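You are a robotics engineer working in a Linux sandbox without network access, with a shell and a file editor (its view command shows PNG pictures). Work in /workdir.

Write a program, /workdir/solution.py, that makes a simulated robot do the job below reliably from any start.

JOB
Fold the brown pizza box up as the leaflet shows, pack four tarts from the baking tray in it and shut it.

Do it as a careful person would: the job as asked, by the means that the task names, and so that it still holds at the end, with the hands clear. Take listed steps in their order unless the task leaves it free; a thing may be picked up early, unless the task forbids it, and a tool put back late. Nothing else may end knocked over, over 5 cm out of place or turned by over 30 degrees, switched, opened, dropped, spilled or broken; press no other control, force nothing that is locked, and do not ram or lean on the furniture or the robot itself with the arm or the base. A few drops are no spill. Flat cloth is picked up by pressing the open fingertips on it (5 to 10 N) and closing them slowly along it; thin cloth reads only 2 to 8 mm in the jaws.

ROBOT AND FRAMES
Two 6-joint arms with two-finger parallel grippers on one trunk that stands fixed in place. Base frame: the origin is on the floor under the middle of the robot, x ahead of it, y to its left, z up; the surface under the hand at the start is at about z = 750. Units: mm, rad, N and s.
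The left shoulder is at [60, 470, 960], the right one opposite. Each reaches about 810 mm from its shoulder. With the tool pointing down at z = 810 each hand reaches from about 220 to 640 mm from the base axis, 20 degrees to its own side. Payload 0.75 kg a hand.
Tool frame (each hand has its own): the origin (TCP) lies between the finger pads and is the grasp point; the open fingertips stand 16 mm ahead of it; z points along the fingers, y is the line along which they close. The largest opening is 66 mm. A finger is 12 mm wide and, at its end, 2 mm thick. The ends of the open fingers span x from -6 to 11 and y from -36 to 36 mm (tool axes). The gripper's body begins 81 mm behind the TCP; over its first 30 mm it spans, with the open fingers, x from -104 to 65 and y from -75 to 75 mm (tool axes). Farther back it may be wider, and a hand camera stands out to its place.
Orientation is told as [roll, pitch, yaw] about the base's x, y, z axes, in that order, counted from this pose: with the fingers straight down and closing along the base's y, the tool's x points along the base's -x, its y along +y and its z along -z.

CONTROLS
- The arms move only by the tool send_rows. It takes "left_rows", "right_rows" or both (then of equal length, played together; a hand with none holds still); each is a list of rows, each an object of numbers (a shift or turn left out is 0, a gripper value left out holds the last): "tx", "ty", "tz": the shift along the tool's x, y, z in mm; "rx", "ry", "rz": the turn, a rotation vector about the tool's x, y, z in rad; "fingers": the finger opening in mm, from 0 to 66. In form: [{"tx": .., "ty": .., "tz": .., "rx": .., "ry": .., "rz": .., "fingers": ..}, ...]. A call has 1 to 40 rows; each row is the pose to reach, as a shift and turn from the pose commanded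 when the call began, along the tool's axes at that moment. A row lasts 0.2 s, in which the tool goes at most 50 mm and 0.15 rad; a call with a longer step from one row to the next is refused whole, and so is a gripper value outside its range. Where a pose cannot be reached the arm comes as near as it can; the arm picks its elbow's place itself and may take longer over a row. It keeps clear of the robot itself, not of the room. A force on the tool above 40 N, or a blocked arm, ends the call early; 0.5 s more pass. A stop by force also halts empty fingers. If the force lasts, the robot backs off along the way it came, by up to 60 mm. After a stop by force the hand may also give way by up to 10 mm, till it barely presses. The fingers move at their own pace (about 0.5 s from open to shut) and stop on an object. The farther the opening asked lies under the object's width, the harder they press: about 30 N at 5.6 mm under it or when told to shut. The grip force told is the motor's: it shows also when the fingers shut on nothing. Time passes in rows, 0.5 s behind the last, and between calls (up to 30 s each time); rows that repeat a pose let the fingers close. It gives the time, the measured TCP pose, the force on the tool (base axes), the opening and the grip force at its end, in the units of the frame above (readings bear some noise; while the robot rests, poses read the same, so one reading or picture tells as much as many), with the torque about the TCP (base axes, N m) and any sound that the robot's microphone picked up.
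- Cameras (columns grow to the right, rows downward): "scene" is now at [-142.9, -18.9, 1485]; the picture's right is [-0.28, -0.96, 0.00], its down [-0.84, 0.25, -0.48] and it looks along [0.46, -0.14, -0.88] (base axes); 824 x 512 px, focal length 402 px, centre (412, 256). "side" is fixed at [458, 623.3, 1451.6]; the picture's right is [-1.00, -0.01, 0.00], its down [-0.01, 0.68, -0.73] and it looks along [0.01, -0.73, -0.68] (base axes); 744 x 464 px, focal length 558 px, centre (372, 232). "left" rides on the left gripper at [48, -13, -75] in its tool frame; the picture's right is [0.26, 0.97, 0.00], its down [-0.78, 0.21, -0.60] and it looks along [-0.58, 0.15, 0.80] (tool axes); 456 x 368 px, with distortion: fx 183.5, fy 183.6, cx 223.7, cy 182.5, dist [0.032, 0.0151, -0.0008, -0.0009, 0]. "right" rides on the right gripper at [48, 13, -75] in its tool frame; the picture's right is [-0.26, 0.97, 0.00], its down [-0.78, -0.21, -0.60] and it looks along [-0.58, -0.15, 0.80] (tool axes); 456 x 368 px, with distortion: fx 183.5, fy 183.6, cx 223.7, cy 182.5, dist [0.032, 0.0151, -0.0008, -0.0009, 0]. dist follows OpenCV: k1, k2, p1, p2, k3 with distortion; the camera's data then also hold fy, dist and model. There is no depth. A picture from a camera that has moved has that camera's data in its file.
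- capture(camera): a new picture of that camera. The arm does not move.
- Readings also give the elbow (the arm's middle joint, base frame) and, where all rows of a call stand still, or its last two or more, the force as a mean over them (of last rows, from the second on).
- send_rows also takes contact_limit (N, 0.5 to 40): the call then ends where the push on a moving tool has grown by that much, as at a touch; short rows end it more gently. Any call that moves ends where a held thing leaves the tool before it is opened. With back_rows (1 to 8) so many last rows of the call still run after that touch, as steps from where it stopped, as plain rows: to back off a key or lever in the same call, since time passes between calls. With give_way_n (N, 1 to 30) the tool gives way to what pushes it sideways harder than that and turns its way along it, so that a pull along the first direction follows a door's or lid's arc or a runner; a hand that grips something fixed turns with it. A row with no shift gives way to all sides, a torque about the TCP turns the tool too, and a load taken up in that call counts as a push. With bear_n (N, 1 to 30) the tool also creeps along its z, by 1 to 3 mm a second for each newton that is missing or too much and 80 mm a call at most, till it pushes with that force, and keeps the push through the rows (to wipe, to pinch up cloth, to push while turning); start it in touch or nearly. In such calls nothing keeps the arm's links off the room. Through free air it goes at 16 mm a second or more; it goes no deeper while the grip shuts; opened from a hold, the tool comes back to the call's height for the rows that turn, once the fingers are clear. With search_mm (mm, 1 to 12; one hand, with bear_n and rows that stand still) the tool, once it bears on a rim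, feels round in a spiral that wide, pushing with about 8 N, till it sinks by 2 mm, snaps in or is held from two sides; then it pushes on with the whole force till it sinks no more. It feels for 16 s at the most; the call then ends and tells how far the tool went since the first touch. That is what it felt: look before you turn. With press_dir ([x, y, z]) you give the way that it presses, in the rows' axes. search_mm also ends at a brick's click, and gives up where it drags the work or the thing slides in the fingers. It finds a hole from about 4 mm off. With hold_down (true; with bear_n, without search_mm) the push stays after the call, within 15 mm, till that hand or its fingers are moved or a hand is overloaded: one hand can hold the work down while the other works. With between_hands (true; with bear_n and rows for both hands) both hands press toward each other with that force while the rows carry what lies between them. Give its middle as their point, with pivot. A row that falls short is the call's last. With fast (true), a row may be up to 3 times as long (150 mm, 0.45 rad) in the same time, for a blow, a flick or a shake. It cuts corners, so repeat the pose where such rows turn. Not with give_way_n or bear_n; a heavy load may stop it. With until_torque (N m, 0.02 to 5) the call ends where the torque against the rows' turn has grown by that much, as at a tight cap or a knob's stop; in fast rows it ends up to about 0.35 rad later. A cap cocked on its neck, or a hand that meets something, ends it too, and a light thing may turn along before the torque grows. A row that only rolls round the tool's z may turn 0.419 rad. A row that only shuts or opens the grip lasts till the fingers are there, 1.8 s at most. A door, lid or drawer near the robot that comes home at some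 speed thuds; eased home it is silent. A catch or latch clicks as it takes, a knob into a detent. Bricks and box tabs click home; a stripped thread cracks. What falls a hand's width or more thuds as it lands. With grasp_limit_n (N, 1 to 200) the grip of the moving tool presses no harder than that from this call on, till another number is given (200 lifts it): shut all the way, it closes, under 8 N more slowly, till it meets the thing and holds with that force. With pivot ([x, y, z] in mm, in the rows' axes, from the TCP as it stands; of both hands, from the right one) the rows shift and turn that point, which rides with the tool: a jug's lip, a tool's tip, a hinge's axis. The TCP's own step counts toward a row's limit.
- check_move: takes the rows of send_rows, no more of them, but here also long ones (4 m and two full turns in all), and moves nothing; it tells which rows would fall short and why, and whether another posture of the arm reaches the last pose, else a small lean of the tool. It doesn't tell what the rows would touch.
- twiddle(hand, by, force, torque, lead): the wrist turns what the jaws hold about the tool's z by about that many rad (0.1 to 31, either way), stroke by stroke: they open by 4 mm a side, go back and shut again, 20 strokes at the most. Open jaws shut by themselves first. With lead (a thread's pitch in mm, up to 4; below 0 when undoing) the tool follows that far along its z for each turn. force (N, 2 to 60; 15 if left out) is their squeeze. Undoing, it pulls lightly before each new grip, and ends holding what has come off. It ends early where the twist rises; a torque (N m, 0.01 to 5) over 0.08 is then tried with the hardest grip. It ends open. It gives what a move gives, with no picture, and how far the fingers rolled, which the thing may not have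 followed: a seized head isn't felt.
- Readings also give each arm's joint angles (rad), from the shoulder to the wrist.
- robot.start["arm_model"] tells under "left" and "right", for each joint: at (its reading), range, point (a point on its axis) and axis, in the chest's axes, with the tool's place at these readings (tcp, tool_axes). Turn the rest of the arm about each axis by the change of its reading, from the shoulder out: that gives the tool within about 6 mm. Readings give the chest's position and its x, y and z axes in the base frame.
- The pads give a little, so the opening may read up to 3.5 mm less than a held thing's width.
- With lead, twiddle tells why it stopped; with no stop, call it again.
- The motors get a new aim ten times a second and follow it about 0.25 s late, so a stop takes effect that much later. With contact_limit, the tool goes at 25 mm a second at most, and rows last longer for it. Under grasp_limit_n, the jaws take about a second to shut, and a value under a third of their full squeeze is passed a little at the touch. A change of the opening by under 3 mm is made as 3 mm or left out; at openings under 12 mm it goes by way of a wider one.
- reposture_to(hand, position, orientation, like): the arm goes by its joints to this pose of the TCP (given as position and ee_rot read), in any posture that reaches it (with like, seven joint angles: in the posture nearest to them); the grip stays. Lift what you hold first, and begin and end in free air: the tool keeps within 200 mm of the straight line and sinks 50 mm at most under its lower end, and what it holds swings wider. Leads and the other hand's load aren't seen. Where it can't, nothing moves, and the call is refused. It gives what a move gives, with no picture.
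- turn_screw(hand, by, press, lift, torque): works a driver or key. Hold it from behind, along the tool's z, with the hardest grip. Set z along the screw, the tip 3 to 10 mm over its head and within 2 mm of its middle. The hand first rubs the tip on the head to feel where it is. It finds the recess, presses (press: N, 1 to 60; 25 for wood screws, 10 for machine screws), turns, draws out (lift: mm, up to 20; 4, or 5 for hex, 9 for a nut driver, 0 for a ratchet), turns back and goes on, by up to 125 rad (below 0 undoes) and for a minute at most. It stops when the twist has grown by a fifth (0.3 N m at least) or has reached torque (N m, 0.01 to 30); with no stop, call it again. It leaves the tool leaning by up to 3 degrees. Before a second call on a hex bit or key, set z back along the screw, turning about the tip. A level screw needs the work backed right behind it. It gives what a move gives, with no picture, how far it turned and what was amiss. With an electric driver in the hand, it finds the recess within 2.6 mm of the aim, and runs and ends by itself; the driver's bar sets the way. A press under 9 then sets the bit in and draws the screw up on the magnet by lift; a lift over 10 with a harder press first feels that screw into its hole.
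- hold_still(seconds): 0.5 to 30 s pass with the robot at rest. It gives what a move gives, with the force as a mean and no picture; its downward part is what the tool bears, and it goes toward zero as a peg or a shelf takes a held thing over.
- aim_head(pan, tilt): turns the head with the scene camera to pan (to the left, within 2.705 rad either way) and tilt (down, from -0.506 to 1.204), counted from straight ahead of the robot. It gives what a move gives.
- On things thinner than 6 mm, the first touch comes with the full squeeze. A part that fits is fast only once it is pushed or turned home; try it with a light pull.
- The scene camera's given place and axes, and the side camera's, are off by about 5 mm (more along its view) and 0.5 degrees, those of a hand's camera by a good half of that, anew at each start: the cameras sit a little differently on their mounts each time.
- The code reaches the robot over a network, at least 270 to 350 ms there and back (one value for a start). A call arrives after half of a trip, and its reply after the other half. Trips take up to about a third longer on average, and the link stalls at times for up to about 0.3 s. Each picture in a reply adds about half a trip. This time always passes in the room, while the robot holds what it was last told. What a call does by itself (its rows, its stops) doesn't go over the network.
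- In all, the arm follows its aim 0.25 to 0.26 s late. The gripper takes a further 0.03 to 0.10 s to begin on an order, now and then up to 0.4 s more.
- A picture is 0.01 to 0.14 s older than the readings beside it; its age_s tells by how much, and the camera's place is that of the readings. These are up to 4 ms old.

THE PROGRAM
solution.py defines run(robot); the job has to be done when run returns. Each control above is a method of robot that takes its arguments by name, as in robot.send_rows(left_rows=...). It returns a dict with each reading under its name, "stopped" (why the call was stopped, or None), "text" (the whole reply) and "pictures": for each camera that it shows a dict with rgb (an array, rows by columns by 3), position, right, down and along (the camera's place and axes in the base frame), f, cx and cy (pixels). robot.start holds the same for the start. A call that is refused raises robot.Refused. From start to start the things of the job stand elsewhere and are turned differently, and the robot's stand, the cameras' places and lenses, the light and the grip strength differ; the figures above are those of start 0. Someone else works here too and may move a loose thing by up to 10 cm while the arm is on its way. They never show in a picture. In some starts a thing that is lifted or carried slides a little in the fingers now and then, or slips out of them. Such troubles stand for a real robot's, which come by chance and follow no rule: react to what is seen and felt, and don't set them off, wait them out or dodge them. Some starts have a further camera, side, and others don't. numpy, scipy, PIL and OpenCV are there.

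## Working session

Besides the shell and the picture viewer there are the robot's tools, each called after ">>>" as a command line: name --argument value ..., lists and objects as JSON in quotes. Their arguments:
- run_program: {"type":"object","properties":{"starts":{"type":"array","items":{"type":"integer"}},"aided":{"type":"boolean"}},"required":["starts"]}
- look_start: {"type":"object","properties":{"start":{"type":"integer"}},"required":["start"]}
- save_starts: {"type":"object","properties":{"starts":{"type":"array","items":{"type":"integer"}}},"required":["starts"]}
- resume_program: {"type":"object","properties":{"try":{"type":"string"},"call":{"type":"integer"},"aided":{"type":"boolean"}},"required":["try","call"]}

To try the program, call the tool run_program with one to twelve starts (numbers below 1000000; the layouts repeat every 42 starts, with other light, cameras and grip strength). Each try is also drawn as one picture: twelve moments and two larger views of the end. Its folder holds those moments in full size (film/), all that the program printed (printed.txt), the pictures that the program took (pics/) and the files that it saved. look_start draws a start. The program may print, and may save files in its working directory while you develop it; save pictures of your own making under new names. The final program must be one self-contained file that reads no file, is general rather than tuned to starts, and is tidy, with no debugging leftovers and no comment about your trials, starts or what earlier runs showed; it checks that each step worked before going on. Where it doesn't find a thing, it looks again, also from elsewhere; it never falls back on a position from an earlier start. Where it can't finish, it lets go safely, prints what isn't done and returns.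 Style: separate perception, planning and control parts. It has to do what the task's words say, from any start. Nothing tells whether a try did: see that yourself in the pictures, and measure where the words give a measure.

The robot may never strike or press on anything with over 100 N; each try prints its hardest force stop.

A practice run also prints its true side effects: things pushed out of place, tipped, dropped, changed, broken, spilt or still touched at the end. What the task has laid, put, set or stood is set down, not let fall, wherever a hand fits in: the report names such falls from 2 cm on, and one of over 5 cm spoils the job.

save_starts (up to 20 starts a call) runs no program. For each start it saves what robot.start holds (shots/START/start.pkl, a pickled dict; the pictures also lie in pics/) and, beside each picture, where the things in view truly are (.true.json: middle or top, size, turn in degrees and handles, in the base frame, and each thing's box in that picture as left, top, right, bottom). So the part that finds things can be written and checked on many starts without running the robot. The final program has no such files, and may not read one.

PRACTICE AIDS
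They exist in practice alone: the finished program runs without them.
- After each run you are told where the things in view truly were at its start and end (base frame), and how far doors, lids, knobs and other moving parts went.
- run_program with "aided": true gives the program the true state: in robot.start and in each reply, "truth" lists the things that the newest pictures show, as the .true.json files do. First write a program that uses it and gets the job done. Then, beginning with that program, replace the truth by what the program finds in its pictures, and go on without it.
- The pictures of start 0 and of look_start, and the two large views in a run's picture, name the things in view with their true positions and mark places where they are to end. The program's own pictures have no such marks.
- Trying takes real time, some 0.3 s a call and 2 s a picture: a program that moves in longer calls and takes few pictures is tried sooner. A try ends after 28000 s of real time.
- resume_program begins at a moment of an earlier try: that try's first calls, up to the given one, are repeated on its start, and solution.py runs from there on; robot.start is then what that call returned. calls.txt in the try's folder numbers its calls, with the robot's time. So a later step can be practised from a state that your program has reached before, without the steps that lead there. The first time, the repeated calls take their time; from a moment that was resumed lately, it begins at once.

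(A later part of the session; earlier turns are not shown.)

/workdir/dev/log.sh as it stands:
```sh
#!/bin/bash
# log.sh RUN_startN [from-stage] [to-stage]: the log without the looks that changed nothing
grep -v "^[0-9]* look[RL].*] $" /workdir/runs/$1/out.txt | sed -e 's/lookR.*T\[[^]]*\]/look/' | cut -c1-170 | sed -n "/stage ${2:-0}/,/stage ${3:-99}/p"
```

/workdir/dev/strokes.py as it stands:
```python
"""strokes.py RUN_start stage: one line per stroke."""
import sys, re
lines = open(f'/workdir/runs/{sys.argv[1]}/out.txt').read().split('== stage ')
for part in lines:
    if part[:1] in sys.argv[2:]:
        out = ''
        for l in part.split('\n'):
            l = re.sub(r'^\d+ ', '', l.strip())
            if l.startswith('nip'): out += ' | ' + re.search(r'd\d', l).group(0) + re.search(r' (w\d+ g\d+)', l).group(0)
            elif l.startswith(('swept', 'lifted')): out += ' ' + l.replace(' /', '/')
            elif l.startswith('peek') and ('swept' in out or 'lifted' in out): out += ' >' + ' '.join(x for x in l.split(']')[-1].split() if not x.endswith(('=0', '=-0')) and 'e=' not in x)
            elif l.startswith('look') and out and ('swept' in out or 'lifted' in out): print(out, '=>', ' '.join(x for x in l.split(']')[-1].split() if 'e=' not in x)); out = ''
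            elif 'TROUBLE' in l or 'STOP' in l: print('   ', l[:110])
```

```bash
cd /workdir; cp -r src /tmp/src_071; for s in 1 10 14 3 17 8; do echo "-- $s: $(grep -o 'stage [0-9].* t[0-9]*' runs/071_start$s/out.txt | sed 's/stage \([0-9]\).*call \([0-9]*\) t/\1@\2:/' | tr '\n' ' ')"; grep "TROUBLE\|FAILED\|GAVE\|DONE\|REFUSED\|Traceback" runs/071_start$s/out.txt | cut -c1-170; done; for s in 10 8; do python3 dev/strokes.py 071_start$s 1 3 | cut -c1-130; done
```

```text
-- 1: 0@0:0 1@14:30 2@192:423 3@224:526 4@359:848 5@449:1000 6@462:1040 7@532:1227 
   REFUSED left [9 3 0]
   REFUSED right [-0 7 5]
587 TROUBLE the fingers missed a tart pick:1721 < pack:1765 < pack_tarts:1913
592 TROUBLE a pose is out of the right arm's reach route:1191 < travel:1207 < move:1263 < park:1272 < clear_hands:1366
596 TROUBLE a pose is out of the right arm's reach route:1191 < travel:1207 < move:1263 < park:1272 < clear_hands:1366
600 TROUBLE a pose is out of the right arm's reach route:1191 < travel:1207 < move:1263 < park:1272 < clear_hands:1366
GAVE UP
-- 10: 0@0:0 1@14:30 2@160:356 
190 TROUBLE a pose is out of the right arm's reach route:1191 < travel:1207 < move:1264 < twist_ear:1522 < twist:1854 < fold_ears:1857
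199 TROUBLE a pose is out of the right arm's reach route:1191 < travel:1207 < move:1264 < twist_ear:1522 < twist:1854 < fold_ears:1857
208 TROUBLE a pose is out of the right arm's reach route:1191 < travel:1207 < move:1264 < twist_ear:1522 < twist:1854 < fold_ears:1857
217 TROUBLE a pose is out of the right arm's reach route:1191 < travel:1207 < move:1264 < twist_ear:1522 < twist:1854 < fold_ears:1857
GAVE UP
-- 14: 0@0:0 1@14:30 2@186:407 3@218:518 4@333:790 5@404:915 6@417:955 7@486:1163 8@580:1330 
== DONE call 608 t1395
-- 3: 0@0:0 1@14:29 2@194:396 3@248:572 4@428:988 5@551:1194 6@564:1234 7@633:1437 8@753:1651 
   REFUSED right [-1 -1 -5]
482 TROUBLE the inner wall does not lie against the front wall squeeze_wall:1588 < roll:1870 < roll_front:1878
== DONE call 805 t1762
-- 17: 0@0:0 1@14:30 2@200:472 3@232:582 4@383:932 5@454:1060 6@467:1100 7@536:1303 8@643:1498 
80 TROUBLE the right arm was stopped in row 20 (right hand): the force on the tool passed its limit at 43 N (the readings are from after the stop); the commanded pinch:14
   REFUSED right [-14 2 -31]
== DONE call 671 t1562
-- 8: 0@0:0 1@14:29 2@192:434 3@224:537 4@377:898 5@595:1277 6@618:1349 7@688:1546 8@808:1763 
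421 TROUBLE the inner wall does not lie against the front wall squeeze_wall:1588 < roll:1870 < roll_front:1878
471 TROUBLE the inner wall does not lie against the front wall squeeze_wall:1588 < roll:1870 < roll_front:1878
525 TROUBLE the inner wall does not lie against the front wall squeeze_wall:1588 < roll:1870 < roll_front:1878
== DONE call 836 t1827
 | d5 w58 g11 lifted in [-9 4]/10 out [40 28] w55 g11 F [0 7 26] >ns=35 => ns=15(14)
    STOP 38 stopped in row 12 (right hand): the held thing left the tool; the comm [-0.8, 0.0, 8.6]
 | d5 w58 g10 swept 73 in [-17 5]/13 out [14 35] w43 g0 F [-2 10 17] >ns=60 => ns=34(32)
    STOP 51 stopped in row 11 (right hand): the held thing left the tool; the comm [0.8, -0.7, 8.5]
    STOP 55 stopped in row 1 (right hand): the held thing left the tool; the comma [-0.1, 1.1, 5.8]
 | d5 w56 g8 swept 101 in [-23 5]/18 out [1 28] w32 g7 F [-0 8 16] >ns=86 => ns=52(49)
 swept 156 in [-27 4]/29 out [-12 14] w18 g4 F [-1 3 26] >ns=139 => ns=83(82)
 | d5 w60 g11 lifted in [-16 3]/12 out [23 22] w43 g0 F [-0 5 20] >fs=10 ns=82 => fs=8(10)
    STOP 102 stopped in row 12 (right hand): the held thing left the tool; the comm [-1.4, -1.7, 3.8]
 | d5 w60 g12 swept 67 in [-15 5]/13 out [16 36] w44 g0 F [-0 5 10] >fs=24 => fs=18(24)
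 | d5 w56 g6 swept 76 in [-16 4]/12 out [12 32] w40 g0 F [-1 4 14] >fs=29 => 
 | d8 w57 g8 swept 79 in [-19 5]/13 out [10 32] w40 g0 F [1 5 15] >fs=71 => fs=35(36)
 | d8 w56 g6 swept 156 in [-20 5]/19 out [-12 12] w11 g2 F [1 -3 11] >fs=121 => fs=73(70)
 swept 156 in [-42 4]/44 out [-24 16] w22 g1 F [2 -7 14] >fs=114 => 
 | d5 w56 g6 lifted in [-5 2]/8 out [30 19] w39 g0 F [2 2 17] >ns=10 => ns=9(10)
 | d5 w57 g7 swept 65 in [-7 3]/10 out [24 34] w44 g16 F [-1 3 23] >ns=55 => ns=27(26)
 | d5 w56 g6 swept 91 in [-17 2]/15 out [10 30] w39 g12 F [-4 7 23] >ns=72 => ns=38(36)
 | d5 w56 g4 swept 156 in [-17 2]/21 out [-9 9] w11 g3 F [-2 2 23] >ns=131 => ns=78(77)
 swept 156 in [-47 2]/48 out [-22 18] w29 g4 F [-1 -0 20] >ns=138 => ns=83(82)
 | d5 w58 g9 lifted in [-13 2]/10 out [24 20] w41 g0 F [-0 3 15] >fs=4 ns=82 => 
 | d8 w59 g9 lifted in [-17 2]/11 out [26 23] w48 g8 F [-0 9 19] >fs=33 front=1 ns=82 => fs=11(13)
 | d8 w60 g12 swept 70 in [-22 2]/13 out [10 32] w44 g0 F [-0 5 14] >fs=60 => fs=26(28)
 | d8 w57 g7 swept 89 in [-23 2]/15 out [2 26] w35 g0 F [0 7 15] >fs=100 => fs=56(52)
 swept 156 in [-33 2]/31 out [-20 12] w16 g1 F [2 -4 13] >fs=118 => fs=70(67)
 swept 156 in [-41 3]/42 out [-23 15] w22 g1 F [0 -3 11] >fs=123 => fs=73(70)
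 swept 156 in [-46 4]/44 out [-24 19] w27 g4 F [0 2 11] >fs=138 => fs=84(82)
 | d5 w60 g10 lifted in [-13 3]/14 out [30 24] w48 g8 F [3 9 17] >fs=82 inner=17 ns=82 top=13 => 
 | d5 w59 g12 swept 61 in [-14 3]/13 out [16 34] w44 g0 F [0 2 16] > => 
 | d8 w60 g9 lifted in [-18 3]/14 out [25 24] w48 g6 F [0 8 20] >fs=82 inner=22 ns=82 top=12 => 
 | d8 w61 g12 swept 67 in [-20 3]/16 out [13 37] w47 g1 F [-5 2 18] >inner=42 top=12 => top=6(?) inner=11(?)
 | d8 w58 g10 swept 78 in [-19 4]/15 out [11 34] w43 g1 F [-2 3 20] >inner=59 => inner=20(?)
 | d8 w56 g6 swept 90 in [-21 3]/16 out [3 26] w33 g0 F [-2 3 17] >inner=96 => top=13(?) inner=31(?)
 swept 172 in [-29 5]/28 out [-16 11] w15 g8 F [-3 -3 16] >inner=146 top=1 => top=-1(?) inner=84(?)
 swept 172 in [-48 3]/42 out [-30 10] w19 g3 F [-1 -3 10] >inner=155 => top=7(?) inner=87(?)
 | d5 w60 g10 lifted in [-7 3]/6 out [40 26] w53 g16 F [2 6 16] >fs=81 front=28 inner=106 ns=83 top=5 => front=6(?)
 | d5 w61 g12 swept 67 in [-9 4]/9 out [27 41] w52 g10 F [-3 1 19] >front=54 inner=100 top=4 => front=19(?)
 | d5 w56 g6 swept 77 in [-10 3]/10 out [21 28] w40 g0 F [-0 5 17] >front=89 inner=93 top=1 => front=49(?) inner=83(93)
```

```bash
cd /workdir && for s in 1 14 3 17; do echo "-- $s"; python3 dev/strokes.py 071_start$s 1 3 | grep "swept 1[57]\|TROUBLE\|limit" | sed 's/.*swept/swept/' | cut -c1-120; done; dev/log.sh 071_start8 4 5 | grep "squeezed\|pinched\|TROUBLE\|astride\|hooked\|peek\|heard" | grep -A1 "squeezed\|pinched\|heard" | cut -c1-110 | grep -v "^--"
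```

```text
-- 1
swept 156 in [-15 3]/20 out [-6 11] w11 g0 F [-4 6 13] >ns=125 => ns=72(70)
swept 156 in [-43 4]/42 out [-24 17] w23 g3 F [-2 6 8] >ns=134 => ns=80(78)
swept 156 in [-34 3]/33 out [-20 13] w18 g0 F [3 -4 10] >fs=104 => fs=66(62)
swept 156 in [-37 5]/39 out [-20 17] w21 g4 F [1 1 8] >fs=136 => fs=83(80)
swept 172 in [-25 7]/29 out [-14 13] w13 g4 F [0 2 9] >inner=132 => top=5(?) inner=68(?)
swept 172 in [-44 3]/42 out [-28 9] w17 g3 F [-5 -3 13] >inner=155 => inner=88(?)
-- 14
swept 156 in [-23 3]/23 out [-12 12] w14 g1 F [1 1 25] >ns=130 => ns=81(77)
swept 156 in [-50 3]/50 out [-24 18] w30 g2 F [-0 -3 22] >ns=135 => ns=84(80)
swept 156 in [-17 5]/19 out [-8 12] w12 g2 F [0 1 4] >fs=115 => fs=68(65)
swept 156 in [-40 4]/41 out [-20 18] w24 g4 F [0 1 10] >fs=136 => fs=82(80)
swept 172 in [-34 5]/32 out [-20 11] w15 g10 F [-6 -5 19] >inner=154 => inner=90(?)
-- 3
swept 156 in [-26 3]/18 out [3 29] w39 g14 F [-4 5 30] >ns=70 => ns=41(39)
swept 156 in [-28 3]/23 out [-17 12] w14 g4 F [1 -3 22] >ns=131 => ns=78(77)
swept 156 in [-24 5]/24 out [-14 13] w13 g1 F [1 3 5] >fs=110 => fs=68(64)
swept 156 in [-44 5]/41 out [-25 18] w22 g0 F [0 2 9] >fs=112 => fs=72(69)
swept 156 in [-45 6]/44 out [-25 20] w25 g4 F [2 1 9] >fs=137 => fs=83(80)
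swept 172 in [-29 5]/28 out [-16 11] w14 g9 F [-7 -5 21] >inner=147 => top=14(?) inner=76(?)
-- 17
    STOP 79 stopped in row 20 (right hand): the force on the tool passed its limit [-1.9, -1.9, 3.8]
    TROUBLE the right arm was stopped in row 20 (right hand): the force on the tool passed its limit at 43 N (the 
swept 156 in [-23 3]/19 out [-12 12] w14 g0 F [-1 0 24] >ns=111 => ns=69(64)
swept 156 in [-41 3]/41 out [-22 16] w23 g2 F [-1 1 24] >ns=137 => ns=83(81)
swept 156 in [-21 3]/20 out [-12 11] w12 g0 F [1 -3 10] >fs=112 => fs=64(61)
swept 156 in [-36 5]/37 out [-19 16] w20 g4 F [0 1 11] >fs=136 => fs=82(80)
swept 172 in [-18 7]/18 out [-10 11] w9 g7 F [-3 -1 16] >inner=139 => inner=72(?)
swept 172 in [-50 4]/42 out [-32 10] w19 g4 F [-1 -2 8] >inner=153 => inner=82(?)
416 squeezed tip [50 91 20] err [-6 3 -5] F [-3 -2 0] w12 g15
417 peek [366 -195 -2] ffe=90 front=91 inner=124 nfe=90 top=50
420 pinched tip [49 91 20] err [-7 3 -5] F [-2 -2 1] w15 g5
421 peek [369 -195 0] ffe=90 front=90 inner=123 nfe=90 top=44
466 squeezed tip [50 92 22] err [-6 4 -3] F [3 2 3] w11 g16
467 peek [377 -194 -3] ffe=90 front=91 inner=123 nfe=90 top=52
470 pinched tip [49 91 22] err [-7 3 -3] F [-1 -1 1] w15 g4
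471 peek [380 -195 -1] ffe=90 front=90 inner=123 nfe=90 top=44
520 squeezed tip [52 90 21] err [-4 2 -4] F [-3 -1 1] w10 g15
521 peek [361 -198 -5] ffe=90 front=91 inner=122 nfe=90 top=56
524 pinched tip [52 90 20] err [-4 2 -5] F [-3 -2 1] w14 g4
525 peek [370 -201 1] ffe=90 front=90 inner=122 nfe=90 top=47
566 squeezed tip [51 94 25] err [-5 6 0] F [-2 -1 1] w10 g17
567 peek [374 -197 -4] ffe=90 front=91 inner=122 nfe=90 top=54
570 pinched tip [50 92 23] err [-6 4 -2] F [-2 -2 -0] w14 g4
571 peek [377 -198 -1] ffe=90 front=90 inner=122 nfe=90 top=46
   TEXT 586 heard: click, click
587 peek [372 -201 -4] front=90 inner=100 top=80
```

```bash
cd /workdir && dev/log.sh 071_start1 7 8 | cut -c1-150 | tail -22
```

```text
542 tart left [398 186] [398.2 185.7] T[401 188 764] [0.38, 0.37, 0.26, 0.25]
545 gripped tip [30 386 9] err [2 0 -0] F [-0 1 1] w45 g2
553 tart right [384 -22] [383.1 -22.1] T[383 -16 760] [0.42, 0.32, 0.28]
555 tart right [384 -22] [383.0 -22.4] T[383 -16 760] [0.4, 0.3, 0.28]
558 gripped tip [15 183 8] err [0 -0 -2] F [1 1 2] w45 g3
565 packed [-28 -25] [0.28, 0.28, 0.27] T [-29 -23 13] [108 383 14] [30 472 14] [114 467 14]
569 tart left [480 178] [480.9 177.4] T[484 179 764] [0.31, 0.26, 0.22, 0.32, 0.31]
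571 tart left [480 178] [480.3 177.9] T[484 179 764] [0.33, 0.31]
574 gripped tip [116 379 12] err [3 0 1] F [-2 1 1] w45 g3
582 tart right [386 -24] [386.1 -25.0] T[386 -19 760] [0.42, 0.32]
584 tart right [386 -26] [386.3 -25.3] T[386 -19 760] [0.41, 0.3]
587 gripped tip [17 178 6] err [-1 -2 -4] F [1 -1 1] w0 g5
587 TROUBLE the fingers missed a tart pick:1721 < pack:1765 < pack_tarts:1913
588 peek [363 -200 -2] 
592 TROUBLE a pose is out of the right arm's reach route:1191 < travel:1207 < move:1263 < park:1272 < clear_hands:1366
593 peek [363 -200 -2] 
596 TROUBLE a pose is out of the right arm's reach route:1191 < travel:1207 < move:1263 < park:1272 < clear_hands:1366
597 peek [363 -200 -2] 
600 TROUBLE a pose is out of the right arm's reach route:1191 < travel:1207 < move:1263 < park:1272 < clear_hands:1366
601 peek [363 -200 -2] 
GAVE UP
real 931 s
```

```bash
cd /workdir && for s in 1 14 3 17; do echo "-- $s"; python3 dev/strokes.py 071_start$s 1 | grep -v "STOP\|TROUB" | sed -E 's/ \| (d[0-9]) w[0-9]+ g[0-9]+/\1/; s/in \[[^]]*\]//; s/out \[[^]]*\]//; s/F \[[^]]*\]//; s/ front=[0-9]*//;s/(fs=[0-9]+) ns=[0-9]+/\1/; s/=>.*\(/(/; s/ +/ /g' | tr '\n' ';'; echo; done
```

```text
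-- 1
d5 lifted /10 w38 g0 >ns=8 (8);d5 swept 62 /10 w43 g0 >ns=23 (23);d5 swept 84 /14 w40 g5 >ns=72 (36);d5 swept 156 /20 w11 g0 >ns=125 (70); swept 156 /42 w23 g3 >ns=134 (78);d5 lifted /12 w43 g0 >fs=10 (10);d5 swept 65 /12 w45 g2 >fs=51 (24);d5 swept 78 /13 w38 g0 >fs=29 (29);d5 swept 98 /17 w32 g0 >fs=106 (55); swept 156 /33 w18 g0 >fs=104 (62); swept 156 /39 w21 g4 >fs=136 (80);
-- 14
d5 lifted /10 w49 g13 >ns=33 (12);d5 swept 71 /13 w45 g1 >ns=50 (24);d5 swept 84 /13 w42 g13 >ns=65 (31);d5 swept 100 /17 w37 g9 >ns=74 (37); swept 156 /23 w14 g1 >ns=130 (77); swept 156 /50 w30 g2 >ns=135 (80);d5 lifted /11 w45 g0 >fs=8 (8);d5 lifted /12 w47 g4 >fs=34 (13);d5 swept 68 /12 w45 g1 >fs=53 (25);d5 swept 79 /12 w40 g4 >fs=71 (36);d5 swept 156 /19 w12 g2 >fs=115 (65); swept 156 /41 w24 g4 >fs=136 (80);
-- 3
d5 lifted /11 w50 g12 >ns=33 (13);d5 swept 71 /13 w42 g0 > => ;d8 swept 74 /13 w44 g6 >ns=54 (23);d8 swept 87 /14 w40 g10 >ns=69 (34);d8 swept 156 /18 w39 g14 >ns=70 (39); swept 156 /23 w14 g4 >ns=131 (77);d5 lifted /13 w48 g0 >fs=11 (11);d5 swept 66 /12 w46 g2 >fs=55 (25);d5 swept 82 /15 w41 g0 >fs=82 (41); swept 156 /24 w13 g1 >fs=110 (64); swept 156 /41 w22 g0 >fs=112 (69); swept 156 /44 w25 g4 >fs=137 (80);
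-- 17
d5 lifted /11 w56 g14 >ns=36 (14);d5 swept 68 /10 w44 g0 > => ;d8 swept 70 /12 w42 g0 >ns=23 (23);d8 swept 94 /16 w40 g10 >ns=66 (30);d8 | d5 w56 g8 swept 156 /19 w14 g0 >ns=111 (64); swept 156 /41 w23 g2 >ns=137 (81);d5 lifted /12 w42 g0 >fs=10 (10);d5 swept 67 /15 w45 g0 >fs=21 (20);d5 swept 73 /12 w43 g5 >fs=67 (33);d5 swept 156 /20 w12 g0 >fs=112 (61); swept 156 /37 w20 g4 >fs=136 (80);
```

```bash
cd /workdir && sed -i "s/re.search(r'd\\\\d', l).group(0)/''.join(re.findall(r'd\\\\d', l))/" dev/strokes.py; for r in 065_start0 065_start6 064_start0 064_start6 064_start10 064_start14; do python3 dev/strokes.py $r 1 | grep -v "STOP\|TROUB" | grep -B1 "swept 1[45].*>fs" | sed -E 's/ \| (d[0-9])? w[0-9]+ g[0-9]+//; s/in \[[^]]*\]//; s/out \[[^]]*\]//; s/ front=[0-9]*//;s/(fs=[0-9]+) ns=[0-9]+/\1/; s/=>.*\(/(/; s/ +/ /g' | tr '\n' ';'; echo; done
```

```text
 swept 97 /18 w36 g7 F [-1 6 14] >fs=80 (42); swept 156 /26 w15 g5 F [0 2 10] >fs=134 (79); swept 156 /50 w30 g4 F [1 1 13] >fs=138 (82);
 swept 99 /17 w30 g0 F [1 -2 18] >fs=106 (55); swept 156 /32 w18 g5 F [0 2 10] >fs=136 (80); swept 156 /52 w31 g5 F [-1 4 12] >fs=139 (83);
```

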